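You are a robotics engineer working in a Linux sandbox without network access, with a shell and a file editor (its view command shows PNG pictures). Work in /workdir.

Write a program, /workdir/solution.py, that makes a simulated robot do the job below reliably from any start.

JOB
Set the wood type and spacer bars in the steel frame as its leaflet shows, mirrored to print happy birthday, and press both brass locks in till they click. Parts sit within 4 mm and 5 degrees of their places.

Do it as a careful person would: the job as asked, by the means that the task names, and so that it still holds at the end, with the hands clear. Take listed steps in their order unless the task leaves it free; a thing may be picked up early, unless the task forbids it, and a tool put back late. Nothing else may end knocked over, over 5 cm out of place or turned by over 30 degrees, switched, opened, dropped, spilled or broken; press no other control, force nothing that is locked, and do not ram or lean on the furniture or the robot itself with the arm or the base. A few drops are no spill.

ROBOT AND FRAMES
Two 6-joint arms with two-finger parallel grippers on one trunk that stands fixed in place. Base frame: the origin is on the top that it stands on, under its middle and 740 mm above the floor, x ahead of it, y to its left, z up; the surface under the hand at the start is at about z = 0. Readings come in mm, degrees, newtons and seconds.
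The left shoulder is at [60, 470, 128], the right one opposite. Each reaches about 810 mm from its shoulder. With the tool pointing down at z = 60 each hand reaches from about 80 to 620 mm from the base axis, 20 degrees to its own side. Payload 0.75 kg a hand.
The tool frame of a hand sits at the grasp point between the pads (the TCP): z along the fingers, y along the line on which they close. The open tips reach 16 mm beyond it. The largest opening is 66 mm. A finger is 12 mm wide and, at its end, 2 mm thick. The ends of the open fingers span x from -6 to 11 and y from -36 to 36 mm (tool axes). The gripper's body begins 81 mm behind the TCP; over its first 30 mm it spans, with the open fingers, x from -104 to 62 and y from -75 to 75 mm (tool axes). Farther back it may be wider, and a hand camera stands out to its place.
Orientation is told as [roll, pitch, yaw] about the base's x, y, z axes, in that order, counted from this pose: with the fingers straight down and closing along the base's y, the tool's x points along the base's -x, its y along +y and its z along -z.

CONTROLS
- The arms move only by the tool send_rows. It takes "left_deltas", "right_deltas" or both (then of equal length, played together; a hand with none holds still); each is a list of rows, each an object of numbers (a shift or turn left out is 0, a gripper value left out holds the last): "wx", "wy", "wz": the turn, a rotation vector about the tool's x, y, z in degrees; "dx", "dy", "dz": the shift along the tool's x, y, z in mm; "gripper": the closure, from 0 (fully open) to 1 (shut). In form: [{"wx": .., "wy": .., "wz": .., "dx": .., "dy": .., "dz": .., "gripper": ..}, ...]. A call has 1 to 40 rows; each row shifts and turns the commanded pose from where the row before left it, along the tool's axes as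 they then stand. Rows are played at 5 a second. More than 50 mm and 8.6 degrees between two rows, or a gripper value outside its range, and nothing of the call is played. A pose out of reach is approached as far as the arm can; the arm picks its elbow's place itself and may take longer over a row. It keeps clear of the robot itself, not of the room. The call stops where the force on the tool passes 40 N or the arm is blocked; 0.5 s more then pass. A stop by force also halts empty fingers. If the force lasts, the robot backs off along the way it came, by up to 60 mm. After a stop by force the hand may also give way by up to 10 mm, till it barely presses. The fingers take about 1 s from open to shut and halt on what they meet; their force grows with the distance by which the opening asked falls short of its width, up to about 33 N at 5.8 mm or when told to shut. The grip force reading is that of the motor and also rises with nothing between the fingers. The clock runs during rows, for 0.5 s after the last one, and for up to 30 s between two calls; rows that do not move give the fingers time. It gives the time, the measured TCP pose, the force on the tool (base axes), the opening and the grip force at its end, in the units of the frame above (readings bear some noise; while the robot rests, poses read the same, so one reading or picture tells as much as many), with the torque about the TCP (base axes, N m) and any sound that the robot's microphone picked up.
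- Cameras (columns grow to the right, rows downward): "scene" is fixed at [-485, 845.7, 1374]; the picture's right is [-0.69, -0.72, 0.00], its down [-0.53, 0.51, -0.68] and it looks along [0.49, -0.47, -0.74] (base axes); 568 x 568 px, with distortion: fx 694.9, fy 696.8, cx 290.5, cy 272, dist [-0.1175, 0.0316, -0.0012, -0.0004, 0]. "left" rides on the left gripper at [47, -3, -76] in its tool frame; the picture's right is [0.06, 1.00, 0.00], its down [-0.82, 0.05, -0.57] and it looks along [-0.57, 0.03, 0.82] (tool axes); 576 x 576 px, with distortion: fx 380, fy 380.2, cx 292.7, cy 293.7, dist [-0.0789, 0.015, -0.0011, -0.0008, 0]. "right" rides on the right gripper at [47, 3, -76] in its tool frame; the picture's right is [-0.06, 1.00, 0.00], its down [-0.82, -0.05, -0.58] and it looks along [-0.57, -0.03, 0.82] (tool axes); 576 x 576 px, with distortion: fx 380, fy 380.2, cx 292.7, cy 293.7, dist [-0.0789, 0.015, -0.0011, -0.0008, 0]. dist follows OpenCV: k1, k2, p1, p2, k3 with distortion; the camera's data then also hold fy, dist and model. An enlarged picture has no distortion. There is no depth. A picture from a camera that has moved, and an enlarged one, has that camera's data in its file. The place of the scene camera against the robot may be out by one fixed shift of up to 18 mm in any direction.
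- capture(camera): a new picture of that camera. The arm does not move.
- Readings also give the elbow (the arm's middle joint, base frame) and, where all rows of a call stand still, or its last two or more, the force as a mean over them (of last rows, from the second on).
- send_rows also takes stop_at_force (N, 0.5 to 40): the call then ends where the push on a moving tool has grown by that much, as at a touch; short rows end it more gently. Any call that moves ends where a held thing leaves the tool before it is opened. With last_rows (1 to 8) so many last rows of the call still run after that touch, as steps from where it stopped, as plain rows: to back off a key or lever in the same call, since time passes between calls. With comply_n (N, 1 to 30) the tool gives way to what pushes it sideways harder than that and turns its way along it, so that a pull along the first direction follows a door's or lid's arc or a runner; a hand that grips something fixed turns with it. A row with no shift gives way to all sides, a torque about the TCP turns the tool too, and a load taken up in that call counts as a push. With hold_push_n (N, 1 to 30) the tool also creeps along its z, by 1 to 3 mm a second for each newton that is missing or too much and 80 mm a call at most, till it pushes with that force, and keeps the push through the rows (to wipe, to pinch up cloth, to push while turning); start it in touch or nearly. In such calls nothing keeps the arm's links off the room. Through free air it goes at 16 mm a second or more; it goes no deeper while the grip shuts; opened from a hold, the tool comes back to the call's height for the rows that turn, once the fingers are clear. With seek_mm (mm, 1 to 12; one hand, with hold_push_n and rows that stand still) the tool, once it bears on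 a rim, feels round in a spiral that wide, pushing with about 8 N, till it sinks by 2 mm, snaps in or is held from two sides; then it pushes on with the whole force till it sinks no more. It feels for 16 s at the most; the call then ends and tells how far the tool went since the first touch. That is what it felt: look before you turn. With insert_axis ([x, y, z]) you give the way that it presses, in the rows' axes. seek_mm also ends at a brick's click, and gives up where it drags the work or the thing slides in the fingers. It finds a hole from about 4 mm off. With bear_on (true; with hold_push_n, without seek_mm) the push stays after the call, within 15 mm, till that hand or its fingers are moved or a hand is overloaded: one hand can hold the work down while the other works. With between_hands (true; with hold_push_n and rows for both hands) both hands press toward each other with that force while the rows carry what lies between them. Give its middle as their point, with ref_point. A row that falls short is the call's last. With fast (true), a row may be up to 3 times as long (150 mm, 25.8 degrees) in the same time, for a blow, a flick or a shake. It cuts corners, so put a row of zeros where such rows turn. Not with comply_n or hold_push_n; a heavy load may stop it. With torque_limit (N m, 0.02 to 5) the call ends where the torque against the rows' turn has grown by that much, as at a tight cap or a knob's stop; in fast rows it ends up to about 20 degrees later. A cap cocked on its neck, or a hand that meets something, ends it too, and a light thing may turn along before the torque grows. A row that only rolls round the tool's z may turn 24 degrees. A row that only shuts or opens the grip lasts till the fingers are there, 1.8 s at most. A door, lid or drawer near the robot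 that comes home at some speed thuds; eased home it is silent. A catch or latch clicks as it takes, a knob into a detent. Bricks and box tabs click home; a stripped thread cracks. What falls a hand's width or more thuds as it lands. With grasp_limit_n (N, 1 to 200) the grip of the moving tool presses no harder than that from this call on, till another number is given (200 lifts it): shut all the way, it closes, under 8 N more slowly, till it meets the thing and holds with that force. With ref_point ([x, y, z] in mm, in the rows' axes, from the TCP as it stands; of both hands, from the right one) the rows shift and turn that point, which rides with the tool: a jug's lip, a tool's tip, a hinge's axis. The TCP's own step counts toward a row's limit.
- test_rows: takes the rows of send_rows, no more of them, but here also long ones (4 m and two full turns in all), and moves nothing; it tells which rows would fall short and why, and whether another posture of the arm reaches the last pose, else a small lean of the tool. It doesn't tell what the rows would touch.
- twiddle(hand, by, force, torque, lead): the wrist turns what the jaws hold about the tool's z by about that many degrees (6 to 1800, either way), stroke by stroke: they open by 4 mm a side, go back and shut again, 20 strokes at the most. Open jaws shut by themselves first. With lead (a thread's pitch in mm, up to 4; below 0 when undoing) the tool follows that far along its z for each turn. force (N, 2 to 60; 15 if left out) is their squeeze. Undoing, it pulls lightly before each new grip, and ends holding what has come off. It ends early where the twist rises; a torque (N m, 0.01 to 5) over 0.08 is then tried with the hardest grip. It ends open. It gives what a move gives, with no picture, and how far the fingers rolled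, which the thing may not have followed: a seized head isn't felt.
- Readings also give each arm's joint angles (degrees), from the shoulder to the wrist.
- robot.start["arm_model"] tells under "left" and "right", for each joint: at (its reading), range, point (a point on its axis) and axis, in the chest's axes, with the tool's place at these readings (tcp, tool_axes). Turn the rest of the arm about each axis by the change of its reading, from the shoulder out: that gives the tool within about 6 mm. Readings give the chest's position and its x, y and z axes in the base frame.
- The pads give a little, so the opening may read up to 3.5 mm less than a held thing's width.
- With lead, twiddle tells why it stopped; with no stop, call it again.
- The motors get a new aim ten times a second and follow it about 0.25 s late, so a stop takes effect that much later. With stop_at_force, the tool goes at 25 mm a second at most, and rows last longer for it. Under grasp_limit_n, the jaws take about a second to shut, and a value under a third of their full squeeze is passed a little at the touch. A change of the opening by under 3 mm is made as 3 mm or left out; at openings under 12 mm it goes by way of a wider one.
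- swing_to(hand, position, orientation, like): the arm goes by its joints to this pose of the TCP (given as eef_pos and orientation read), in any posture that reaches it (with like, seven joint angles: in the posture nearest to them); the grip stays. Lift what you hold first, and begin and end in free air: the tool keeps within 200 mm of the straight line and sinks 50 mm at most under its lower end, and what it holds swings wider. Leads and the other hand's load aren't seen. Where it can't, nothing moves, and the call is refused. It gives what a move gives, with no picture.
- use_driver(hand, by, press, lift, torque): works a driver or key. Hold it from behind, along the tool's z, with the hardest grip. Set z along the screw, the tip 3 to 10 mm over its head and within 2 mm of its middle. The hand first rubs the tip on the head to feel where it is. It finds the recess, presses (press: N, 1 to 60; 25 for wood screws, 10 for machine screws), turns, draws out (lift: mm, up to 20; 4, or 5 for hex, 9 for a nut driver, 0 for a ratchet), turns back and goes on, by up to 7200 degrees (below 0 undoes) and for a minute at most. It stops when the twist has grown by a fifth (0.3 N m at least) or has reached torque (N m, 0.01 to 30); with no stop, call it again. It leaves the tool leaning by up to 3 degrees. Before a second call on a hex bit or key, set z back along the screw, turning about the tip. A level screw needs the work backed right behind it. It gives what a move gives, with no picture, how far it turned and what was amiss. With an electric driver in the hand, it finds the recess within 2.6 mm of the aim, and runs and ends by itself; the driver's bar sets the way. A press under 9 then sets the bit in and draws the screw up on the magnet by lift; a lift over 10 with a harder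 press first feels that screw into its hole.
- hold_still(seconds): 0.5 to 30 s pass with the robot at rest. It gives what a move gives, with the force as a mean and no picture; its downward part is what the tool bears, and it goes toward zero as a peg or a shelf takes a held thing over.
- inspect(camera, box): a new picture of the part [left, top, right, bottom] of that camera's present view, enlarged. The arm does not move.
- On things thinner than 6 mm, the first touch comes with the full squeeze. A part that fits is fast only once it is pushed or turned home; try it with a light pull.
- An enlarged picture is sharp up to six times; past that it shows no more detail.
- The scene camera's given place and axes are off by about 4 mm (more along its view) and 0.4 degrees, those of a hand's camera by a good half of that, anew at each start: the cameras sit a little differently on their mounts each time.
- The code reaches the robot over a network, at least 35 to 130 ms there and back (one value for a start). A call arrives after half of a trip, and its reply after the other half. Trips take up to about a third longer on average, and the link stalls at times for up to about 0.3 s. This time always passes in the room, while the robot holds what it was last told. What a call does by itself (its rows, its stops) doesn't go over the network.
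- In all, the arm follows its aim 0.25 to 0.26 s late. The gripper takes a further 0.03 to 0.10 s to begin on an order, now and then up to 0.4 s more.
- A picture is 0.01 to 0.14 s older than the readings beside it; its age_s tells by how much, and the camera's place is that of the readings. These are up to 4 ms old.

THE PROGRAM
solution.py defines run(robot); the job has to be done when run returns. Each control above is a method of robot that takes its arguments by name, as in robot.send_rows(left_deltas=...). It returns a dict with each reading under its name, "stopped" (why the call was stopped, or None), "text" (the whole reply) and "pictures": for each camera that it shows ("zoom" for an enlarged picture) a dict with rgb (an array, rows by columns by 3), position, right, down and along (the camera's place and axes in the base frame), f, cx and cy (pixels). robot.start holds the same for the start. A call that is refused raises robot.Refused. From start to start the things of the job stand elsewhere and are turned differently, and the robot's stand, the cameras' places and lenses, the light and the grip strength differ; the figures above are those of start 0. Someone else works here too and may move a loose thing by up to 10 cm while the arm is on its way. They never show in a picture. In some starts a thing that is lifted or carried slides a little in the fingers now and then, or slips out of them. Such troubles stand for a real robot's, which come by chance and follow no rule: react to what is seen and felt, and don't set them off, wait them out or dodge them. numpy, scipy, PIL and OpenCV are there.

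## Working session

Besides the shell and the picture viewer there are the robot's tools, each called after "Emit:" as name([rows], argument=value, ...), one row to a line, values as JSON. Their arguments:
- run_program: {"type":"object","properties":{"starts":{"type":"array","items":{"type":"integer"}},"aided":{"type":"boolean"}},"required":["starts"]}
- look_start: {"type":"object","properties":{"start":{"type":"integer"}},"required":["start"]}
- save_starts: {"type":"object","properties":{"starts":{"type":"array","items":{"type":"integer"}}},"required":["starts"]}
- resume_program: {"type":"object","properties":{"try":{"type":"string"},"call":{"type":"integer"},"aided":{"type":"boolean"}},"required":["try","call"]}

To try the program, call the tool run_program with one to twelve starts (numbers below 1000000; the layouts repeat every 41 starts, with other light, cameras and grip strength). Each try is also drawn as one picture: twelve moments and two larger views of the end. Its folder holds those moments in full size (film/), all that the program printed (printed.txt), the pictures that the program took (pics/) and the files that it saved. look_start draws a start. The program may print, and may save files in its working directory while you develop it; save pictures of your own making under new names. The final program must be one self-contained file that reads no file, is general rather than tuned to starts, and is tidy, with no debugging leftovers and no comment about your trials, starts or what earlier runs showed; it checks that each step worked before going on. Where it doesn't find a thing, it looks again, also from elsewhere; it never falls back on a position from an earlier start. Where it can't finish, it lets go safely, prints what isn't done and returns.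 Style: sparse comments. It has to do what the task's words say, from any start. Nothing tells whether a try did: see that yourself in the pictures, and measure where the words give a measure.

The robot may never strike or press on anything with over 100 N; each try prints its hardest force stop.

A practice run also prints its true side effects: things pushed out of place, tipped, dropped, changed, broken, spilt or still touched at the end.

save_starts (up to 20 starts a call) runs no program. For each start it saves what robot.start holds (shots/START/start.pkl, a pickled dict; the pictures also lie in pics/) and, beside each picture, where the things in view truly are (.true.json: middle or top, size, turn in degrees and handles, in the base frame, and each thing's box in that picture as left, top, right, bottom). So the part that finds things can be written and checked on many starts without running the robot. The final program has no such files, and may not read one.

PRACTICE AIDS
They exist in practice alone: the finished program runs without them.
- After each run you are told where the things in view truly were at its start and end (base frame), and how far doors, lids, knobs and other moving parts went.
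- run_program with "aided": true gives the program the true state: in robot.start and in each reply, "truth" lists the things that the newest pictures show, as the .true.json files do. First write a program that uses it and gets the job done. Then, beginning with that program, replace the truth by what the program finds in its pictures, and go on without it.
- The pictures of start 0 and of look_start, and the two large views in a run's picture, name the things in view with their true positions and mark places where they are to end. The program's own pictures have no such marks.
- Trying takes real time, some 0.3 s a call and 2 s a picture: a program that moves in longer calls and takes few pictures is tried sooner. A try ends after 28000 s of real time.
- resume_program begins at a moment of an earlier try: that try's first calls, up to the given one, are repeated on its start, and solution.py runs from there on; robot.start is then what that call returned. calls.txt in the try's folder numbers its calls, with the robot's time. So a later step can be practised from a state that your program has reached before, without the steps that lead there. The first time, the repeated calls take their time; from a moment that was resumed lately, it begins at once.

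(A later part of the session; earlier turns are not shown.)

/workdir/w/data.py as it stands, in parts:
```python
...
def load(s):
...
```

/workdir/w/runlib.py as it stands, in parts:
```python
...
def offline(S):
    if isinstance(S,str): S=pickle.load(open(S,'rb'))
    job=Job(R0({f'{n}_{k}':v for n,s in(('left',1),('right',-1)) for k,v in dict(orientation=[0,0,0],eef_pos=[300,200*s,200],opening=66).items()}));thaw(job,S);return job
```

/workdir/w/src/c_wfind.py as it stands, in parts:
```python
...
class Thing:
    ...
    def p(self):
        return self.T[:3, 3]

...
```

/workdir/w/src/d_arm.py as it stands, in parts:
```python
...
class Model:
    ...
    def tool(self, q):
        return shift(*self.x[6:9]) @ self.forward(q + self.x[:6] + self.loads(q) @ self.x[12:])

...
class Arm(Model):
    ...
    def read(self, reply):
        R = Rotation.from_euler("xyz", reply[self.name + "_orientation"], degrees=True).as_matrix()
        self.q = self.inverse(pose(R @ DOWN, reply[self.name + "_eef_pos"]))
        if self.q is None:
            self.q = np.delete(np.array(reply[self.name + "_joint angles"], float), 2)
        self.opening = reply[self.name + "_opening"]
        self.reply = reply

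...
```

```bash
cd /workdir/w; cat src/g_job.py dev.py cfg.py build.py
```

```text
SETBACK = 10.0


def slots():
    """The leaflet's parts in order, with their poses in the frame; each row starts from the -y wall."""
    out, x = [], FAR
    for names in (["bar"], ROWS[0][::-1], ["bar"], ROWS[1][::-1], ["bar"]):
        y = -81.0 - (len(names) > 1)
        for part in (PARTS[name] for name in names):
            out.append(Thing(part, shift(x - part.half[0], y + part.half[1], FLOOR + part.half[2])))
            y += 2 * part.half[1]
        x -= 2 * part.half[0]
    lock = PARTS["lock"]
    return out + [Thing(lock, shift((NEAR + TEETH) / 2, s * np.mean(NOTCH), FLOOR + lock.half[2])) for s in (-1, 1)]


SLOTS = slots()


class Job(Fetcher):
    def __init__(self, robot):
        super().__init__(robot)
        self.clicked, self.astray = [], False

    def sight(self, arm):
        """A picture over the frame. Returns it with the frame's pose as this hand sees it, and updates the grip."""
        view = arm.view()
        others = self.set_parts() + ([self.check_grip(arm, view)] if arm.held else [])
        A = adjoint(inv(self.frame) @ view.T)
        fit = track(view, FRAME, self.frame, A @ arm.camera_doubt(arm.q) @ A.T + doubt(2, 2, 0.1, 0.01, 0.01, 0.7), others)
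        if fit.quality < 0.45:
            self.astray = True
            raise Mishap("the frame is not where it was")
        self.frame = level(fit.T, SLAB)
        return view, fit.T

    def measure(self, view, F, thing):
        """Fits a part that was set in the frame, and tells whether it stands flat on the floor."""
        others = [Thing(t.part, F @ t.T).box for t in self.placed if t is not thing] + moved(F, FRAME.solids)
        flat = level(thing.T, FLOOR + thing.part.half[2])
        seated = track(view, thing.part, F @ flat, doubt(2, 2, 0.2, 0.3, 0.3, 3), others)
        free = view.fit(thing.part, seated.T, doubt(3, 3, 4, 5, 5, 3), (5, 3, 2, 1.5, 1), others)
        thing.T, thing.quality = inv(F) @ seated.T, seated.quality
        self.trace(thing.T @ inv(SLOTS[self.placed.index(thing)].T), f"{thing.part.name} {seated.quality:.2f} n{len(seated.match)} free {free.quality:.2f} {untwist(inv(seated.T) @ free.T)}")

    def put(self, arm, P, ways, free_height=26):
        """Takes the held part along poses given as (x, y, z, roll) from P: the first in free air, the rest by touch."""
        part = arm.held.part

        def hand(F, x, y, z, roll):
            return F @ P @ pose(Rx(roll), (x, y, z)) @ arm.held.G

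        x, y, z, roll = ways[0]
        self.travel(arm, hand(self.frame, x, y, max(z, free_height) + 14, roll))
        view, F = self.sight(arm)
        arm.settle([hand(F, x, y, max(z, free_height), roll)])
        for way in ways:
            arm.glide([hand(F, *way)], 6 if way is ways[0] else 3, touching=True)
            T = inv(F) @ arm.T @ inv(arm.held.G)
            self.trace(inv(P) @ T, way)
            if T[2, 3] > P[2, 3] + max(way[2], 0) + (5.5 if way is ways[-1] else 9):
                raise Mishap(f"the {part.name} does not go down")
        thing = Thing(part, pose(EYE, (T[0, 3], T[1, 3], P[2, 3])))
        self.placed.append(thing)
        self.let_go(arm, 7)
        self.measure(*self.sight(arm), thing)
        return thing

    def trace(self, T, note):
        pass

    def pushing(self, arm, thing):
        """How an arm's shut fingers have to lean to push a set part with their tips, if it can."""
        for cost, (lean, roll) in enumerate(((18, 20), (18, 32), (12, 38), (6, 38), (0, 38))):
            R = Rx(-roll * arm.side) @ Ry(-lean) @ DOWN
            T = pose(R, (thing.p[0] - thing.part.half[0], thing.p[1], FLOOR + (6 if thing.part.kind == "bar" else 13))) @ shift(1.5, 0, -16)
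            if all(arm.reaches(self.frame @ shift(x, 0, z) @ T, 4) is not None for x, z in ((-6, 0), (-6, 30), (20, 0))):
                return cost, T
        return 99, None

    def overlook(self, arm, x, y):
        """A picture of the frame from above one of its places."""
        poses = [self.frame @ pose(Rx(-20 * arm.side) @ DOWN, (x + d, y + arm.side * d, 100)) for d in range(0, 100, 10)]
        self.travel(arm, next((T for T in poses if arm.reaches(T, 4) is not None), poses[-1]), 66)
        return self.sight(arm)

    def push(self, things):
        """Pushes set parts forward to their places with the tips of the shut fingers."""
        todo = list(things)
        while todo:
            costs = {arm: [max(self.pushing(arm, t)[0], 2) for t in todo] for arm in self.arms}
            arm = min(self.arms, key=lambda a: (costs[a][0], sum(costs[a]), a is not self.active))
            if costs[arm][0] == 99:
                raise Failure("the set parts are out of reach")
            batch = [(todo.pop(0), cost) for cost in itertools.takewhile(lambda c: c <= costs[arm][0], costs[arm])]
            tips = [self.pushing(arm, thing)[1] for thing, _ in batch]
            _, F = self.overlook(arm, batch[0][0].p[0] - 10, batch[0][0].p[1])
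            arm.settle([0, F @ shift(-6, 0, 22) @ tips[0]], 3)
            path = []
            for (thing, _), tip in zip(batch, tips):
                start, way = F @ shift(-6) @ tip, self.slot_of(thing).p[0] - thing.p[0]
                path.append(start)
                for beyond in (3.5, 6.5):
                    arm.glide(path + [F @ shift(way + beyond) @ tip], 4, touching=True)
                    path, short = [], way - (inv(F) @ arm.T - tip)[0, 3]
                    self.trace(shift(-short), f"push {beyond} {arm.reply[arm.name + '_wrist_force']}")
                    if short < 1.2:
                        break
                thing.T = shift(way) @ thing.T
                path = [start]
            arm.glide([start, above(start, 25), 66], 8)
        view, F = self.overlook(arm, thing.p[0] - 10, 10 * arm.side)
        for thing in things:
            self.measure(view, F, thing)

    def slot_of(self, thing):
        return SLOTS[self.placed.index(thing)]

    def close_up(self):
        """Pushes the parts set last, and those ahead of them, against the far wall."""
        n = len(self.placed)
        front = [t for t, slot in zip(self.placed, SLOTS) if slot.p[0] == SLOTS[n - 1].p[0]]
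        for _ in range(3):
            behind = [t for t in front if t.p[0] < self.slot_of(t).p[0] - 1.5]
            if not behind:
                break
            for t, slot in zip(self.placed[:-len(front)], SLOTS):
                t.T = shift(slot.p[0] - t.p[0]) @ t.T
            self.push(behind[::-1])

    def set_block(self, arm, slot):
        first, last = slot.p[1] - slot.part.half[1] < -80, slot.p[1] + slot.part.half[1] > 78
        gap = 0 if first else float(np.clip(self.placed[-1].p[1] - SLOTS[len(self.placed) - 1].p[1], 0, 8))
        if last:
            ways = [(0, 5 + gap, 14, 0), (0, -3, 14, 0), (0, -1.5, -2.5, 0)]
        else:
            ways = [(0, 6 + gap, 2.5, 0), (0, -3, 2, 0), (0, -2, -2.5, 0)]
        self.put(arm, shift(-SETBACK) @ slot.T, ways)

    def set_bar(self, arm, slot):
        s = arm.side
        if slot.p[0] < -30:
            self.put(arm, slot.T, [(-4, 3 * s, 30, 8 * s), (-4, 4 * s, 24, 8 * s), (1.5, 4 * s, 24, 8 * s), (1, 4 * s, 14, 8 * s), (1, -2.5 * s, 14, 8 * s)], 38)
        else:
            x = min([FAR] + [t.p[0] - t.part.half[0] for t in self.placed]) - SETBACK - slot.part.half[0]
            self.put(arm, shift(x, 0, slot.p[2]), [(0, 4 * s, 10, 5 * s), (0, -4 * s, 9.5, 5 * s), (0, -2 * s, -2, 0)], 32)

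    def set_lock(self, arm, slot):
        s = arm.side
        ways = [(-3, 4, 10.5, 9), (4, 4, 9, 9), (3, 4, 3.5, 9), (3, -5, 2.5, 9), (2, -4, 0, 3), (0.5, -1.5, -2.5, 0)]
        self.put(arm, slot.T, [(x, s * y, z, s * roll) for x, y, z, roll in ways], 28)

    def press(self, lock):
        """Presses on a lock with the shut fingers, harder and harder till it clicks."""
        top = (*lock.p[:2], FLOOR + 2 * lock.part.half[2])
        arms = sorted(self.arms, key=lambda a: -a.side * apply(self.frame, lock.p)[1])
        for arm, lean in itertools.product(arms, (0, 8, 16)):
            tip = pose(Ry(lean) @ Rz(90 * arm.side) @ Ry(8) @ DOWN, top) @ shift(-3.5, 0, -16)
            if all(arm.reaches(self.frame @ above(tip, z), 5) is not None for z in (-35, 70)):
                break
        self.travel(arm, self.frame @ above(tip, 70), 66)
        _, F = self.sight(arm)
        arm.settle([0, F @ above(tip, 16)])
        before = arm.clicks
        for depth in (12, 20, 27, 33):
            arm.glide([F @ above(tip, -depth)], 4, touching=True)
            self.trace(pose(EYE, (inv(F) @ arm.T - tip)[:3, 3]), f"press {depth} {arm.reply[arm.name + '_wrist_force']}")
            if arm.clicks > before:
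                self.clicked.append(lock)
                break
        arm.glide([F @ above(tip, 5), F @ above(tip, 30), 66, F @ above(tip, 70)], 8)
        self.measure(*self.sight(arm), lock)
        if lock not in self.clicked:
            raise Mishap("a lock does not click")

    def advance(self):
        if len(self.placed) == len(SLOTS):
            self.press(next(t for t in self.placed[-2:] if t not in self.clicked))
            return
        slot = SLOTS[len(self.placed)]
        if self.placed and not self.active.held and (self.placed[-1].part.kind == "bar" or slot.part.kind == "bar" and slot.p[0] < -30):
            self.close_up()
        arm = self.fetch(slot.part.name, self.frame @ slot.T)
        dict(block=self.set_block, bar=self.set_bar, lock=self.set_lock)[slot.part.kind](arm, slot)

    def find_frame(self):
        arm = self.active
        for far, toward in ((300, EYE[2]), (330, np.array([-0.3, 0.3 * arm.side, 1]))):
            view = self.look(arm, self.frame[:3, 3], far, toward)
            fit = view and search_frame(view, self.frame[:2, 3])
            if fit and fit.quality > 0.45:
                self.frame, self.astray = level(fit.T, SLAB), False
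                return

    def recover(self):
        arm = self.active
        clear = above(arm.T, 85 - arm.T[2, 3])
        if arm.T[2, 3] < 80 and arm.reaches(clear) is not None:
            arm.glide([clear], 8)
        if self.astray:
            self.find_frame()
        if arm.lost:
            lost, arm.lost = arm.lost, None
            self.search_near(lost.p)

    def work(self):
        troubled, mishaps = False, 0
        while len(self.clicked) < 2:
            try:
                if troubled:
                    self.recover()
                troubled = False
                self.advance()
            except Mishap as mishap:
                troubled, mishaps = True, mishaps + 1
                print("Trying again:", mishap)
                if mishaps > 12:
                    raise Failure(mishap)
import pickle,copyreg,time,os,sys,traceback
np.set_printoptions(precision=1,suppress=True,linewidth=200)
def _part(n): return PARTS[n]
class Spy:
    def __init__(s,r): s.r=r;s.n=0;s.Refused=r.Refused;s.start=r.start;s.t=r.start.get('t',0)
    def __getattr__(s,k):
        f=getattr(s.r,k)
        def g(**kw):
            s.n+=1;out=f(**kw);s.t=out.get('t',s.t)
            if out.get('stopped'): print('  STOP',s.n,out['stopped'])
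            for key in out:
                if 'sound' in key or 'hear' in key: print('  SOUND',s.n,key,out[key])
            return out
        return g
def freeze(job):
    def th(t): return None if t is None else {**t.__dict__,'part':t.part.name}
    d={k:v for k,v in job.__dict__.items() if k not in('robot','arms','things','placed','active','clicked','advance')}
    return dict(d=d,things=[th(t) for t in job.things],placed=[th(t) for t in job.placed],active=job.active and job.active.name,
      arms=[{**{k:v for k,v in a.__dict__.items() if k not in('robot','reply')},'held':a.held and dict(part=a.held.part.name,G=a.held.G,width=a.held.width,rest=a.held.rest),'lost':th(getattr(a,'lost',None))} for a in job.arms])
def thaw(job,S):
    def th(d):
        if d is None: return None
        t=Thing(PARTS[d['part']],d['T']);t.__dict__.update({k:v for k,v in d.items() if k!='part'});return t
    job.__dict__.update(S['d']);job.things=[th(d) for d in S['things']];job.placed=[th(d) for d in S['placed']]
    for a,d in zip(job.arms,S['arms']): 
        a.__dict__.update(d);a.lost=th(d.get('lost'));h=d['held']
        if h: a.held=Grasp(a,Thing(PARTS[h['part']],np.eye(4)),np.eye(4),h.get('G',h.get('T')),66);a.held.rest=h.get('rest');a.held.thing.score=150
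    job.active=next((a for a in job.arms if a.name==S['active']),None)
VIEWS={};MOVES=[]
def desc(t): return f'{t.part.name}{"" if t.upright else "_"}@{t.p.round().astype(int).tolist()} {t.score:.0f}/{t.lead:.0f}'
def instrument(job,spy):
    def wrap(cls,name,post):
        f=getattr(cls,name)
        def g(self,*a,**k):
            out=f(self,*a,**k);post(self,out,*a,**k);return out
        setattr(cls,name,g)
    def pv(arm,v): VIEWS[spy.n]=dict(T=v.T,tool=v.tool,op=arm.opening,arm=arm.name,state=freeze(job));v.n=spy.n
    wrap(Arm,'view',pv)
    f0=Arm.follow
    def fo(arm,qs,*a,**k):
        g0,a0=arm.goal,arm.q;out=f0(arm,qs,*a,**k);MOVES.append((spy.n,arm.name,g0,a0,np.array(qs),arm.q,k.get('touching',False),arm.held is not None));return out
    Arm.follow=fo
    wrap(Job,'inspect',lambda j,o,t,g:print(f'  [{spy.n}] inspect',desc(t),'->',o and desc(o)))
    wrap(Job,'pick',lambda j,o,g:print(f'  [{spy.n}] pick',g.arm.name,o,'open %.1f/%.1f'%(g.arm.opening,g.width),'tilt %.0f'%np.degrees(np.arcsin(g.T[2,0])),'q',g.arm.q.round(),'' if g.rest is None else f'rest {g.rest[:3,3]}'))
    wrap(Job,'sight',lambda j,o,a:print(f'  [{spy.n}] sight F',untwist(o[1]),a.held and f'G {untwist(inv(pose(leaning(a.side,25)))@pose(a.held.G[:3,:3]))[3:]} pad {apply(a.held.G,(3.8,0,11))} q{a.held.quality:.2f}'))
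    Job.trace=lambda j,T,note:print('     ',untwist(T),note if not isinstance(note,float) else round(note,2))
class Until(Exception): pass
def run(robot):
    if QUIET: OUT=sys.stdout;LOG=sys.stdout=open('log.txt','w')
    spy=Spy(robot);job=Job(spy);instrument(job,spy)
    try:
        if RESUME:
            S=pickle.load(open(RESUME,'rb'));thaw(job,S);spy.n=S['n']
            if 'adrift' not in S['arms'][0]:
                for a in job.arms: a.aim=a.aim_for(a.q);a.adrift=True
        else:
            job.explore();print('frame',untwist(job.frame));print('slab',np.array(job.slab),[desc(t) for t in job.things],'cpu %.0f'%time.process_time())
        adv=job.advance;seen=set()
        def advance():
            i=len(job.placed)+len(job.clicked)
            if i not in seen: pickle.dump({**freeze(job),'n':spy.n},open(f'state{i}.pkl','wb'))
            seen.add(i)
            print('== step',i,'call',spy.n,'t',spy.t,'cpu %.0f'%time.process_time())
            if i>=UNTIL: raise Until()
            adv()
        job.advance=advance
        try: job.work();print('DONE t',spy.t)
        except Until: pass
        if EXTRA: EXTRA(job,spy)
    except Exception: traceback.print_exc(file=sys.stdout,limit=-4)
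    finally:
        pickle.dump(dict(views=VIEWS,moves=MOVES),open('dev.pkl','wb'));sys.stdout.flush()
        if QUIET: LOG.close();sys.stdout=OUT;L=open('log.txt').read().splitlines();print('\n'.join(([l for l in L if l.startswith('Trying') or 'STOP' in l or 'SOUND' in l and 'snap' not in l][:8]+[l for l in L if l.startswith('==')][-1:]+L[-1:])))
RESUME=None;UNTIL=99;EXTRA=None;QUIET=True
import glob,sys
s=''.join(open(f).read() for f in sorted(glob.glob('/workdir/w/src/*.py')))
for f in sys.argv[1:]: s+='\n'+open(f).read()
open('/workdir/solution.py','w').write(s)
```

```bash
cd /workdir/runs; ls; ls 023_start1; grep -v '^      ' 023_start1/log.txt | cut -c1-170 | grep -v sight | head -150
```

```text
002_start1
005_start0
006_start0
007_start0
007_start7
008_start0
009_start0
010_start0
010_start1
010_start11
010_start13
010_start18
010_start22
010_start23
010_start3
010_start30
010_start33
010_start5
010_start9
011_start0
012_start0
013_start0
014_start0
015_start0
016_start0
017_start0
018_start0
019_start0
020_start0
021_start0
022_start1
022_start11
022_start13
022_start16
022_start2
022_start22
022_start25
022_start3
022_start30
022_start37
022_start38
022_start5
023_start1
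023_start11
023_start13
023_start16
023_start2
023_start22
023_start25
023_start3
023_start30
023_start37
023_start38
023_start5
calls.txt
dev.pkl
film
film.png
log.txt
pics
printed.txt
solution.py
state0.pkl
state1.pkl
state10.pkl
state11.pkl
state12.pkl
state13.pkl
state14.pkl
state15.pkl
state16.pkl
state17.pkl
state18.pkl
state19.pkl
state2.pkl
state20.pkl
state21.pkl
state3.pkl
state4.pkl
state5.pkl
state6.pkl
state7.pkl
state8.pkl
state9.pkl
frame [329.   -0.1   9.    0.    0.    0.3]
slab [ 195.   535.  -400.1  399.9] ['R@[492, -55, 18] 256/102', 'flower@[499, 111, 21] 246/99', 'H@[443, -124, 19] 235/94', 'A@[304, -313, 17] 231/93', 'flower@[472, 201,
== step 0 call 53 t 91.2 cpu 76
  [55] inspect bar@[517, 274, 18] 535/214 -> None
  [57] inspect bar@[398, 241, 16] 531/213 -> bar@[400, 240, 18] 374/150
  [61] pick left True open 15.9/17.0 tilt 25 q [ 47.  31.  76. -18.  93. -42.] 
== step 1 call 69 t 168.4 cpu 87
  [78] inspect flower@[499, 111, 21] 246/99 -> flower@[499, 112, 20] 247/99
  [81] pick left True open 26.9/28.0 tilt 15 q [  43.   36.   64.  -10.   69. -142.] rest [280.  184.9  19. ]
  [89] inspect flower@[280, 185, 19] 247/0 -> flower@[280, 184, 20] 217/87
  [92] pick left True open 32.9/34.0 tilt 25 q [ 67.  11. 105. -25.  75. -60.] 
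== step 2 call 100 t 248.5 cpu 94
  [103] inspect H@[443, -124, 19] 235/94 -> H@[442, -124, 19] 219/87
  [107] pick right True open 32.9/34.0 tilt 25 q [ 50.  56.  29. -20. 115. -48.] 
== step 3 call 115 t 290.2 cpu 98
  [117] inspect A@[304, -313, 17] 231/93 -> A@[306, -313, 18] 217/87
  [120] pick right True open 32.9/34.0 tilt 25 q [ 48.   4. 116. -23.  78. -48.] 
== step 4 call 128 t 323.9 cpu 102
  [131] inspect P@[235, 331, 20] 197/52 -> P@[235, 332, 20] 197/79
  [134] pick left True open 32.9/34.0 tilt 25 q [ 55.  -6. 127. -18.  78. -36.] 
== step 5 call 142 t 361.8 cpu 108
  [145] inspect P@[449, -206, 18] 195/78 -> P@[448, -205, 19] 220/88
  [149] pick right True open 32.9/34.0 tilt 25 q [ 46.  20.  93. -29.  63. -98.] 
== step 6 call 157 t 401.5 cpu 112
  [160] inspect Y@[347, 289, 19] 126/50 -> Y@[347, 288, 21] 181/73
  [163] pick left True open 32.9/34.0 tilt 25 q [  47.   -5.  127.  -31.   51. -101.] 
== step 7 call 171 t 440.9 cpu 116
  [173] inspect flower@[472, 201, 20] 212/85 -> flower@[472, 201, 21] 217/87
  [176] pick left True open 32.9/34.0 tilt 25 q [ 44.  25.  86. -28.  66. -97.] 
== step 8 call 184 t 476.1 cpu 120
  [187] inspect bar@[409, -368, 16] 369/148 -> bar@[409, -369, 15] 480/192
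  [190] pick right True open 16.1/17.0 tilt 25 q [13. 29. 79.  3. 98. 11.] 
== step 9 call 198 t 513.0 cpu 125
  [208] inspect B@[289, -258, 18] 175/70 -> B@[288, -256, 19] 242/97
  [211] pick right True open 32.9/34.0 tilt 25 q [ 41. -18. 139.   5.  35. 162.] 
== step 10 call 219 t 563.4 cpu 130
  [221] inspect I@[506, -135, 20] 166/66 -> I@[505, -135, 18] 189/76
  [225] pick right True open 10.8/12.0 tilt -30 q [ 48.  37.  65. -32.  73.  80.] rest [ 255.  -165.1   19. ]
  [232] inspect I@[255, -165, 19] 189/0 -> I@[255, -165, 21] 172/69
  [235] pick right True open 32.9/34.0 tilt 25 q [ 70.  16.  98. -21.  84. -47.] 
== step 11 call 243 t 629.1 cpu 138
  [245] inspect R@[492, -55, 18] 256/102 -> R@[491, -55, 18] 266/106
  [249] pick right True open 32.9/34.0 tilt -31 q [ 43.  32.  75.   5.  44. -14.] rest [ 255.  -165.1   19. ]
  [256] inspect R@[255, -165, 19] 266/0 -> R@[256, -164, 19] 224/90
  STOP 259 stopped in row 8 (right hand): the held thing left the tool; the commanded pose is now the measured one
Trying again: the R slipped out of the hand
== step 11 call 261 t 680.5 cpu 148
  [263] inspect R@[256, -165, 19] 227/91 -> R@[255, -165, 19] 222/89
  [267] pick right True open 32.9/34.0 tilt 24 q [  66.   -6.  127.  -24.   41. -131.] 
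== step 12 call 275 t 719.8 cpu 153
  [280] inspect T@[120, 184, 11] 205/82 -> T@[120, 185, 11] 189/76
  [286] pick left True open 17.9/19.0 tilt -15 q [ 69.  -6. 127.  16.  61. -97.] rest [280.  184.9  19. ]
  [294] inspect T@[280, 185, 19] 189/0 -> T@[281, 183, 21] 187/75
  [297] pick left True open 32.9/34.0 tilt 25 q [ 68.   8. 111. -28.  69. -72.] 
== step 13 call 305 t 783.6 cpu 157
  [308] inspect H@[230, -289, 18] 134/49 -> H@[230, -286, 20] 218/87
  [311] pick right True open 32.9/34.0 tilt 25 q [ 51.   4. 115.  -5.  87.  -9.] 
== step 14 call 319 t 817.3 cpu 159
  [324] inspect D@[200, 392, 18] 190/74 -> D@[200, 393, 19] 212/85
  [328] pick left True open 20.9/22.0 tilt -1 q [ 29. -33. 146.  -1.  67. -28.] rest [280.  184.9  19. ]
  [336] inspect D@[280, 185, 19] 212/0 -> D@[279, 185, 20] 208/83
  [339] pick left True open 32.9/34.0 tilt 25 q [ 67.  11. 106. -25.  75. -60.] 
== step 15 call 349 t 885.1 cpu 166
  [353] inspect A@[255, 411, 14] 129/52 -> A@[257, 411, 13] 211/84
  [357] pick left True open 32.9/34.0 tilt 25 q [ -0.  -2. 128.  16.  83. -11.] 
== step 16 call 366 t 920.7 cpu 172
  [370] inspect I_@[172, -175, 15] 89/25 -> B_@[172, -175, 11] 84/34
  [376] pick right True open 32.9/34.0 tilt 36 q [ 47.   6. 120.  35.  72.  50.] rest [ 230.  -190.1   19. ]
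  [384] inspect B@[230, -190, 19] 84/0 -> H_@[232, -188, 23] 94/9
  [388] pick right True open 32.9/34.0 tilt 40 q [ 35.   5. 121.  41.  70.  56.] rest [ 230.  -190.1   20. ]
  [395] inspect H_@[230, -190, 20] 94/0 -> B_@[229, -192, 19] 117/29
  [401] pick right True open 32.9/34.0 tilt 34 q [ 50. -17. 143.  33.  27. 124.] rest [ 230.  -190.1   19. ]
  [408] inspect B@[230, -190, 19] 117/0 -> Y@[231, -190, 21] 194/78
  [412] pick right True open 32.9/34.0 tilt 25 q [ 74.   7. 111. -25.  76. -56.] 
== step 17 call 421 t 1064.9 cpu 187
  [446] inspect bar@[517, 274, 18] 535/214 -> bar@[518, 274, 17] 463/185
  [450] pick left True open 15.9/17.0 tilt 24 q [  34.   16.   99.  -23.   51. -122.] 
== step 18 call 460 t 1174.6 cpu 193
  [462] inspect lock_@[494, 66, 14] 219/0 -> lock_@[494, 64, 14] 250/42
  [467] pick left True open 21.2/22.0 tilt 16 q [  49.   48.   44.  -15.   81. -119.] rest [280.  184.9  15.5]
  [474] inspect lock_@[280, 185, 16] 250/0 -> lock_@[278, 185, 14] 230/63
  [478] pick left True open 44.2/45.0 tilt 39 q [ 32.  13. 112.  39.  73.  56.] rest [280.  184.9  20. ]
  [485] inspect lock@[280, 185, 20] 230/0 -> lock@[281, 187, 21] 219/41
  [488] pick left True open 12.4/13.0 tilt 25 q [ 60.  20.  92. -13.  91. -29.] 
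Trying again: the lock does not go down
== step 18 call 499 t 1276.2 cpu 201
Trying again: the lock does not go down
== step 18 call 509 t 1294.3 cpu 201
== step 19 call 520 t 1316.4 cpu 202
  [523] inspect lock_@[338, -184, 14] 198/0 -> lock_@[336, -188, 14] 190/58
  [527] pick right True open 44.2/45.0 tilt 0 q [ 46.  13. 101.  -2.  68. -31.] rest [ 280.  -190.1   15.5]
  [534] inspect lock_@[280, -190, 16] 190/0 -> lock_@[278, -191, 14] 325/62
  [539] pick right True open 21.2/22.0 tilt 0 q [ 52.   4. 112.  -1.  64. 109.] rest [ 280.  -190.1   15.5]
  [546] inspect lock_@[280, -190, 16] 325/0 -> lock_@[283, -193, 13] 329/56
  [550] pick right True open 44.2/45.0 tilt 0 q [ 53.   6. 111.  -2.  65. -85.] rest [ 280.  -190.1   15.5]
  [557] inspect lock_@[280, -190, 16] 329/0 -> lock_@[278, -191, 14] 328/63
  [561] pick right True open 21.2/22.0 tilt 0 q [ 52.   4. 112.  -2.  64. 110.] rest [ 280.  -190.1   15.5]
  [568] inspect lock_@[280, -190, 16] 328/0 -> lock_@[283, -193, 13] 330/55
  STOP 573 stopped in row 6 (right hand): the held thing left the tool; the commanded pose is now the measured one
Trying again: the lock slipped out of the hand
== step 19 call 576 t 1466.0 cpu 211
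  [578] inspect lock_@[283, -192, 15] 218/0 -> lock_@[284, -192, 13] 326/55
  [582] pick right True open 44.2/45.0 tilt 0 q [ 52.   6. 110.  -2.  66. -90.] rest [ 280.  -190.1   15.5]
  [589] inspect lock_@[280, -190, 16] 326/0 -> lock_@[279, -192, 14] 327/63
  [593] pick right True open 21.2/22.0 tilt 0 q [ 52.   4. 112.  -2.  64. 109.] rest [ 280.  -190.1   15.5]
  [600] inspect lock_@[280, -190, 16] 327/0 -> lock_@[284, -193, 12] 328/54
  [604] pick right True open 44.2/45.0 tilt 0 q [ 52.   6. 110.  -2.  65. -85.] rest [ 280.  -190.1   15.5]
  [611] inspect lock_@[280, -190, 16] 328/0 -> lock_@[276, -191, 14] 333/61
  [615] pick right True open 21.2/22.0 tilt 0 q [ 52.   4. 112.  -2.  64. 109.] rest [ 280.  -190.1   15.5]
  [622] inspect lock_@[280, -190, 16] 333/0 -> lock_@[283, -192, 13] 330/55
  [627] pick right True open 44.2/45.0 tilt 0 q [ 53.   6. 110.  -2.  65. -85.] rest [ 280.  -190.1   15.5]
  [634] inspect lock_@[280, -190, 16] 330/0 -> lock_@[279, -191, 14] 324/63
  [638] pick right True open 21.2/22.0 tilt 0 q [ 52.   4. 112.  -2.  64. 109.] rest [ 280.  -190.1   15.5]
  [645] inspect lock_@[280, -190, 16] 324/0 -> lock_@[283, -192, 13] 333/55
  [649] pick right True open 44.2/45.0 tilt 0 q [ 53.   6. 110.  -2.  65. -85.] rest [ 280.  -190.1   15.5]
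  [656] inspect lock_@[280, -190, 16] 333/0 -> lock_@[279, -192, 14] 329/63
  [662] pick right True open 21.2/22.0 tilt 0 q [ 52.   4. 112.  -2.  64. 110.] rest [ 280.  -190.1   15.5]
  [669] inspect lock_@[280, -190, 16] 329/0 -> lock_@[283, -191, 13] 328/55
  [673] pick right True open 44.2/45.0 tilt 0 q [ 53.   6. 111.  -2.  65. -85.] rest [ 280.  -190.1   15.5]
  [680] inspect lock_@[280, -190, 16] 328/0 -> lock_@[278, -191, 13] 329/57
  [684] pick right True open 21.2/22.0 tilt -0 q [ 52.   5. 112.  -2.  64. 109.] rest [ 280.  -190.1   15.5]
  [691] inspect lock_@[280, -190, 16] 329/0 -> lock_@[283, -193, 13] 328/56
  [695] pick right True open 44.2/45.0 tilt 0 q [ 53.   6. 111.  -2.  65. -85.] rest [ 280.  -190.1   15.5]
  [702] inspect lock_@[280, -190, 16] 328/0 -> lock_@[278, -190, 14] 326/63
  [706] pick right True open 21.2/22.0 tilt 0 q [ 52.   4. 112.  -2.  64. 110.] rest [ 280.  -190.1   15.5]
  [713] inspect lock_@[280, -190, 16] 326/0 -> lock_@[282, -191, 13] 330/55
  [717] pick right True open 44.2/45.0 tilt 0 q [ 53.   6. 110.  -2.  65. -85.] rest [ 280.  -190.1   15.5]
  [724] inspect lock_@[280, -190, 16] 330/0 -> lock_@[279, -192, 14] 330/63
  [729] pick right True open 21.2/22.0 tilt 0 q [ 52.   4. 112.  -2.  64. 109.] rest [ 280.  -190.1   15.5]
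  [736] inspect lock_@[280, -190, 16] 330/0 -> lock_@[283, -191, 13] 327/55
  [740] pick right True open 44.2/45.0 tilt 0 q [ 53.   6. 110.  -2.  65. -85.] rest [ 280.  -190.1   15.5]
  [747] inspect lock_@[280, -190, 16] 327/0 -> lock_@[279, -190, 15] 320/64
  [751] pick right True open 21.2/22.0 tilt 0 q [ 52.   5. 112.  -2.  63. 109.] rest [ 280.  -190.1   15.5]
  [758] inspect lock_@[280, -190, 16] 320/0 -> lock_@[283, -192, 13] 332/55
  [762] pick right True open 44.2/45.0 tilt 0 q [ 53.   5. 111.  -2.  65. -85.] rest [ 280.  -190.1   15.5]
  [769] inspect lock_@[280, -190, 16] 332/0 -> lock_@[278, -190, 14] 327/63
  [773] pick right True open 21.2/22.0 tilt 0 q [ 52.   4. 112.  -2.  64. 110.] rest [ 280.  -190.1   15.5]
  [780] inspect lock_@[280, -190, 16] 327/0 -> lock_@[283, -192, 13] 326/55
  STOP 784 stopped in row 9 (right hand): the held thing left the tool; the commanded pose is now the measured one
Trying again: the lock slipped out of the hand
== step 19 call 786 t 2048.8 cpu 250
  [788] inspect lock_@[314, -211, 14] 221/0 -> lock_@[316, -213, 12] 275/38
  [792] pick right True open 44.2/45.0 tilt 1 q [ 47.   7. 109.  -2.  65. -81.] rest [ 280.  -190.1   15.5]
  [799] inspect lock_@[280, -190, 16] 275/0 -> lock_@[280, -189, 14] 319/63
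  [804] pick right True open 21.2/22.0 tilt 0 q [ 53.   6. 110.  -2.  66. -69.] rest [ 280.  -190.1   15.5]
  [811] inspect lock_@[280, -190, 16] 319/0 -> lock_@[283, -191, 13] 327/55
  [815] pick right True open 44.2/45.0 tilt 0 q [ 53.   6. 110.  -2.  65. -85.] rest [ 280.  -190.1   15.5]
  [822] inspect lock_@[280, -190, 16] 327/0 -> lock_@[278, -191, 14] 330/63
  [826] pick right True open 21.2/22.0 tilt 0 q [ 52.   4. 112.  -2.  64. 110.] rest [ 280.  -190.1   15.5]
  [833] inspect lock_@[280, -190, 16] 330/0 -> lock_@[283, -192, 12] 330/56
```

```bash
cd /workdir/w; cat runlib.py lib.py ed.py mont.py
```

```text
exec(open('/workdir/w/lib.py').read())
import pickle,json,glob,os
from PIL import Image
class R0:
    Refused=Exception
    def __init__(s,start): s.start=start
def load_run(d):
    D=pickle.load(open(d+'/dev.pkl','rb'))
    files=sorted([f for f in glob.glob(d+'/pics/*.png') if not os.path.basename(f).startswith('000_')],key=lambda f:int(os.path.basename(f).split('_')[0]))
    files=files[len(files)-len(D['views']):]
    out={}
    for (n,v),f in zip(sorted(D['views'].items()),files):
        j=json.load(open(f[:-3]+'json'));j['rgb']=np.array(Image.open(f).convert('RGB'))
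        V=View(j,v['T']);V.tool=v['tool'];V.open=V.free.copy();V.state=v['state'];V.file=f;V.op=v['op'];V.arm=v['arm']
        for P in finger_points(v['op'],1.0): V.cover(V.free,apply(V.tool,P))
        out[n]=V
    return out,D['moves']
_d=open('/workdir/w/dev.py').read()
exec(_d[_d.index('def freeze'):_d.index('VIEWS=')]);exec(_d[_d.index('def desc'):_d.index('def instrument')])
def offline(S):
    if isinstance(S,str): S=pickle.load(open(S,'rb'))
    job=Job(R0({f'{n}_{k}':v for n,s in(('left',1),('right',-1)) for k,v in dict(orientation=[0,0,0],eef_pos=[300,200*s,200],opening=66).items()}));thaw(job,S);return job
import glob,pickle,sys,time,json
for f in sorted(glob.glob('/workdir/w/src/*.py')): exec(compile(open(f).read(),f,'exec'))
np.set_printoptions(precision=2,suppress=True,linewidth=200)
def jts(r,h): return np.delete(np.array(r[h+'_joint angles']),2)
def draw(view,shape,T,im,fit=None,col=(0,255,0)):
    seen=fit.seen if fit else ~hidden(shape.P,apply(inv(T),view.eye),shape.solids)
    k=im.shape[0]/576
    for i,(u,v) in enumerate(view.project(apply(T,shape.P[seen]))):
        m=fit.match[i] if fit else 1
        if abs(u)<2000 and abs(v)<2000: cv2.circle(im,(round((u+.5)*k-.5),round((v+.5)*k-.5)),1,(255*(1-m),255*m,0) if fit else col,-1)
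def save(ims,cols,name='/workdir/w/a.png'):
    ims=list(ims);ims+=[ims[0]*0]*(-len(ims)%cols)
    cv2.imwrite(name,np.vstack([np.hstack(ims[i:i+cols]) for i in range(0,len(ims),cols)])[...,::-1])
def sub(f,a,b,n=1):
    f='/workdir/w/'+f;s=open(f).read(); assert s.count(a)==n,(f,a,s.count(a)); open(f,'w').write(s.replace(a,b))
def between(f,a,b,new):
    f='/workdir/w/'+f;s=open(f).read(); i=s.index(a); j=s.index(b,i) if b else len(s); open(f,'w').write(s[:i]+new+s[j:])
import sys,cv2,numpy as np
# mont.py out cols size files...
out,cols,size=sys.argv[1],int(sys.argv[2]),int(sys.argv[3])
ims=[]
for f in sys.argv[4:]:
    im=cv2.imread(f); s=size/max(im.shape[:2]); im=cv2.resize(im,None,fx=s,fy=s,interpolation=cv2.INTER_AREA if s<1 else cv2.INTER_CUBIC)
    c=np.zeros((size,size,3),np.uint8); c[:im.shape[0],:im.shape[1]]=im[:size,:size]
    cv2.putText(c,f.split('/')[-1][:-4],(3,14),0,.45,(0,255,255),1)
    ims.append(c)
while len(ims)%cols: ims.append(np.zeros_like(ims[0]))
cv2.imwrite(out,np.vstack([np.hstack(ims[i:i+cols]) for i in range(0,len(ims),cols)]))
```

```bash
cd /workdir/runs; grep -v '^      ' 023_start13/log.txt | cut -c1-200 | grep -v sight | tail -32; sed -n '200,215p' 023_start13/calls.txt | cut -c1-330; echo; grep -v '^      ' 023_start37/log.txt | cut -c1-200 | grep -v sight | tail -22
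```

```text
  [2650] inspect B_@[155, 557, 11] 67/17 -> H@[173, 565, 10] 64/20
  [2674] inspect flower_@[177, 501, 13] 82/4 -> None
  [2693] inspect I_@[87, 571, 17] 52/13 -> None
  [2697] inspect Y@[112, 550, 10] 55/2 -> None
  [2705] inspect flower_@[180, 485, 13] 41/17 -> None
  [2715] inspect flower_@[36, 559, 13] 48/1 -> None
  [2725] inspect flower_@[36, 559, 13] 48/1 -> None
  [2731] inspect lock_@[215, 348, 16] 48/3 -> None
  [2750] inspect I_@[87, 571, 17] 52/13 -> None
  [2982] inspect A@[205, -456, 17] 151/60 -> A@[205, -457, 17] 238/95
  [3252] inspect lock_@[496, 28, 15] 221/0 -> lock_@[496, 29, 14] 268/0
  [3256] inspect bar@[334, 362, 8] 327/131 -> None
  [3262] inspect lock_@[223, 347, 20] 43/14 -> None
  [3268] inspect lock_@[215, 347, 20] 65/13 -> None
  [3268] inspect lock_@[40, 381, 7] 51/0 -> None
  [3273] inspect lock_@[217, 347, 17] 55/10 -> None
  [3307] inspect B@[399, 36, 19] 41/17 -> None
  [3307] inspect lock_@[8, -394, 6] 43/0 -> None
  [3309] inspect bar@[460, 190, 14] 443/177 -> bar@[456, 195, 18] 449/180
  [3344] inspect H@[152, -444, 16] 44/8 -> None
Traceback (most recent call last):
  File "solution.py", line 1635, in work
    self.advance()
    ~~~~~~~~~~~~^^
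  File "solution.py", line 1706, in advance
    adv()
    ~~~^^
  File "solution.py", line 1605, in advance
    arm = self.fetch(slot.part.name, self.frame @ slot.T)
  File "solution.py", line 1420, in fetch
    raise Failure(f"no {name} could be found and taken")
<run_path>.Failure: no A could be found and taken
200 281.3 s test_rows
201 281.4 s test_rows
202 281.6 s test_rows
203 281.8 s test_rows
204 281.9 s test_rows
205 282.1 s test_rows
206 282.3 s test_rows
207 282.5 s test_rows
208 282.7 s test_rows
209 282.9 s test_rows
210 283.1 s test_rows
211 283.2 s test_rows
212 283.4 s test_rows
213 283.6 s test_rows
214 283.8 s test_rows
215 284.0 s test_rows

  [403] pick left False open 50.1/34.0 tilt 24 q [ 35. -35. 150.   7.  41. 167.] 
  [405] inspect A@[244, 319, 18] 195/78 -> A@[241, 318, 17] 117/47
  [410] pick left False open 50.1/34.0 tilt 24 q [ 37. -36. 150.   6.  41. 168.] 
  [415] inspect D@[477, -24, 19] 40/7 -> None
  [420] inspect lock@[123, 544, 11] 50/0 -> None
  [424] inspect lock_@[454, -21, 15] 207/0 -> lock_@[455, -23, 16] 259/65
  [428] inspect A@[241, 318, 17] 117/47 -> A@[244, 319, 17] 172/69
  [434] pick left False open 50.1/34.0 tilt 24 q [ 35. -35. 150.   8.  41. 165.] 
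  [467] inspect bar@[486, -273, 7] 272/109 -> None
  [502] inspect bar@[490, 260, 7] 222/89 -> None
Traceback (most recent call last):
  File "solution.py", line 1635, in work
    self.advance()
    ~~~~~~~~~~~~^^
  File "solution.py", line 1706, in advance
    adv()
    ~~~^^
  File "solution.py", line 1605, in advance
    arm = self.fetch(slot.part.name, self.frame @ slot.T)
  File "solution.py", line 1420, in fetch
    raise Failure(f"no {name} could be found and taken")
<run_path>.Failure: no A could be found and taken
```

```bash
cd /workdir/w; cat t_plan.py; cat probe.py | head -40; ls /workdir/shots | head -50 | tr '\n' ' '
```

```text
exec(open('runlib.py').read())
import collections
from multiprocessing import Pool
def truth(s):
    T={}
    for f in glob.glob(f'../shots/{s}/pics/*.true.json'):
        for t in json.load(open(f))['things']: T[t['name'],tuple(t['centre'])]=t
    return list(T.values())
def one(s):
    rng=np.random.default_rng(s);job=offline('../runs/017_start0/state18.pkl');job.allowed=lambda g:True;job.placed=[];job.things=[]
    for a in job.arms: a.x[:6]=rng.normal(0,1,6)*(2.5,1.5,1.5,3,2,3)
    L=truth(s);c=[t for t in L if 'frame' in t['name']][0]['centre'];job.frame=shift(c[0],c[1],9);job.slab=(c[0]-132,c[0]+206,c[1]-400,c[1]+400)
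    for t in L:
        if 'block' not in t['name']: continue
        part=PARTS['flower' if 'flower' in t['name'] else t['name'][7].upper()];p=np.array(t['centre'],float);R=Rz(t['yaw']+90)
        if t['tilt']>45: R=R@Rx(90*rng.choice([-1,1]))
        elif t['tilt']>5:
            ls=[l for l,g,lo in job.rests_at(p[:2]) if lo>2]
            if ls: R=ls[0]@R
        job.things.append(Thing(part,pose(R,p-R[:,2]*1.5),200))
    out=[];t0=time.time();n=collections.Counter()
    for slot in SLOTS:
        cand=[t for t in job.things if t.part is slot.part]
        if not cand: continue
        t=max(cand,key=lambda t:t.upright);g=job.plan(t,job.frame@slot.T)
        if g is None: out.append('NONE '+desc(t))
        else:
            room=job.obstacles(t).room(g.T,g.opening)
            n['direct' if g.rest is None else 'staged']+=1
            if room<0.7: out.append(f'tight{room:.1f} '+desc(t))
        job.things.remove(t)
    return f'{s} {c[:2]} {dict(n)} {time.time()-t0:.0f}s {out}'
if __name__=='__main__':
    for l in Pool(2).imap(one,range(41)): print(l,flush=True)
import pickle
def run(robot):
    rng=np.random.default_rng(1);out=[]
    arm=Arm(robot,'right')
    def test(q):
        qs=arm.swings([q]);whole=qs[::len(qs)//30+1]+qs[-1:]
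        return whole,robot.test_rows(right_deltas=arm.rows(whole))['text']
    for q in ([79.55,18.78,114.7,-51.13,78.21,133.27],[79.55,18.78,114.7,-51.13,78.21,0],[70,18.78,114.7,-51.13,78.21,133.27],[79.55,18.78,114.7,0,60,133.27]):
        print(q,test(np.array(q))[1])
    n=0
    while n<700:
        T=pose(Rz(rng.uniform(0,360))@Ry(rng.uniform(-55,45))@DOWN,(rng.uniform(20,520),rng.uniform(-520,80),rng.choice([20,60,120,220])))
        q=arm.reaches(T)
        if q is None: continue
        n+=1;out.append((q,*test(q)))
    pickle.dump(out,open('probe.pkl','wb'))
0 1 10 11 12 13 14 15 16 17 18 19 2 20 21 22 23 24 25 26 27 28 29 3 30 31 32 33 34 35 36 37 38 39 4 40 41 42 5 6 7 8 9 
```

```bash
cd /workdir/runs; grep -n "A@\[24" 023_start37/log.txt | head -5; sed -n '396,405p' 023_start37/calls.txt | cut -c1-300; cd ../w; cat > t1.py <<'E'
exec(open('runlib.py').read())
D=pickle.load(open('../runs/023_start37/dev.pkl','rb'))
job=offline(D['views'][405]['state'])
for m in D['moves']:
    if 397<=m[0]<=404:
        a=job.arms[m[1]=='right']
        print(m[0],m[1],'goal',m[4][-1],a.tool(m[4][-1])[:3,3],'got',m[5],a.tool(m[5])[:3,3])
print(a.x)
P=pickle.load(open('../runs/018_start0/probe.pkl','rb'))
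import collections,re
print(collections.Counter(re.sub(r'[-\d.]+','#',p[2])[:400] for p in P).most_common(8))
E
python3 t1.py
```

```text
2:slab [ 137.7  477.7 -399.   401. ] ['D@[130, 187, 14] 228/66', 'H@[245, -316, 19] 222/89', 'T@[87, 275, 10] 205/82', 'P@[282, -259, 20] 204/63', 'Y@[127, -156, 15] 200/80', 'Y@[324, 128, 19] 200/80', 'flower@[367, 375, 18] 195/78', 'R@[447, -203, 18] 186/74', 'A@[219, -365, 18] 184/74', 'lock_@[455, -21, 17] 248/0', 'P@[40, 227, 9] 181/72', 'flower@[282, 229, 18] 177/71', 'B@[38, -195, 9] 177/71', 'H@[384, -242, 19] 177/71', 'lock_@[320, -352, 15] 218/0', 'bar@[343, 241, 15] 572/229', 'bar@[421, 236, 16] 571/228', 'A@[247, 318, 18] 155/62', 'I@[291, 400, 19] 153/61', 'bar@[331, -172, 17] 525/210', 'D@[477, -24, 19] 40/7', 'lock@[123, 544, 11] 50/0'] cpu 79
164:  [387] inspect A@[247, 318, 18] 155/62 -> A@[243, 319, 17] 207/83
166:  [393] inspect A@[243, 319, 17] 207/83 -> A@[243, 319, 17] 212/85
168:  [399] inspect A@[243, 319, 17] 212/85 -> A@[244, 319, 18] 195/78
170:  [405] inspect A@[244, 319, 18] 195/78 -> A@[241, 318, 17] 117/47
396 933.2 s send_rows
397 936.0 s send_rows
398 941.1 s send_rows
399 941.1 s capture
400 948.8 s send_rows
401 951.8 s send_rows
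402 953.1 s send_rows
403 955.9 s send_rows
404 964.1 s send_rows
405 964.2 s capture
397 left goal [ 35.13 -33.96 150.76   7.47  38.33 165.88] [237.85 324.42  90.35] got [ 34.88 -35.04 149.32   7.32  41.07 165.93] [238.05 324.93  99.61]
398 left goal [ 56.49  -4.09 125.21 -14.19  72.16 138.4 ] [236.94 289.06  86.75] got [ 56.6   -4.7  124.63 -13.68  74.11 137.37] [234.06 290.53  92.87]
400 left goal [ 34.71 -33.89 150.28   7.84  39.09 165.67] [238.53 324.73  92.  ] got [ 33.7  -33.84 150.05   8.87  39.17 164.22] [240.66 325.39  93.33]
401 left goal [ 34.71 -26.61 155.77  10.54  26.44 162.46] [238.53 324.73  49.  ] got [ 35.74 -26.88 155.78   9.01  26.27 164.34] [237.89 323.14  50.04]
402 left goal [ 34.71 -22.74 157.58  12.83  20.87 159.95] [238.53 324.73  32.  ] got [ 34.96 -24.86 156.93  10.85  23.86 162.29] [236.8  325.8   39.42]
403 left goal [ 34.71 -33.89 150.28   7.84  39.09 165.67] [238.53 324.73  92.  ] got [ 34.93 -34.8  149.51   6.87  41.17 167.11] [237.26 326.48  97.28]
404 left goal [  13.64    2.    122.26   22.11   77.98 -144.41] [279.76 341.42  82.02] got [  13.51    1.9   122.3    21.84   79.39 -143.7 ] [275.5  343.59  84.08]
[ 0.57 -0.07  0.57 -1.25  0.46  0.16  0.   -1.1   0.6  -0.22  0.01  0.    0.01  0.1   0.04]
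[('every row is in reach', 533), ("right hand would fall short: row #, #, #, # (row #: the arm would meet the robot's body; short by # mm and # degrees; no clear posture reaches the last pose from here; it does with the tool turned by [#, #, #] degrees about the base axes)", 24), ("right hand would fall short: row #, #, #, #, #, #, # (row #: the arm would meet the robot's body; short by # mm and # degrees; no clear posture reaches the last pose from here)", 16), ("right hand would fall short: row #, # (row #: the arm would meet the robot's body; short by # mm and # degrees; no clear posture reaches the last pose from here; it does with the tool turned by [#, #, #] degrees about the base axes)", 13), ("right hand would fall short: row #, #, #, #, # (row #: the arm would meet the robot's body; short by # mm and # degrees; no clear posture reaches the last pose from here; it does with the tool turned by [#, #, #] degrees about the base axes)", 13), ("right hand would fall short: row #, #, # (row #: the arm would meet the robot's body; short by # mm and # degrees; no clear posture reaches the last pose from here; it does with the tool turned by [#, #, #] degrees about the base axes)", 13), ("right hand would fall short: row #, #, # (row #: the arm would meet the robot's body; short by # mm and # degrees; no clear posture reaches the last pose from here)", 9), ("right hand would fall short: row #, #, #, # (row #: the arm would meet the robot's body; short by # mm and # degrees; no clear posture reaches the last pose from here)", 9)]
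```

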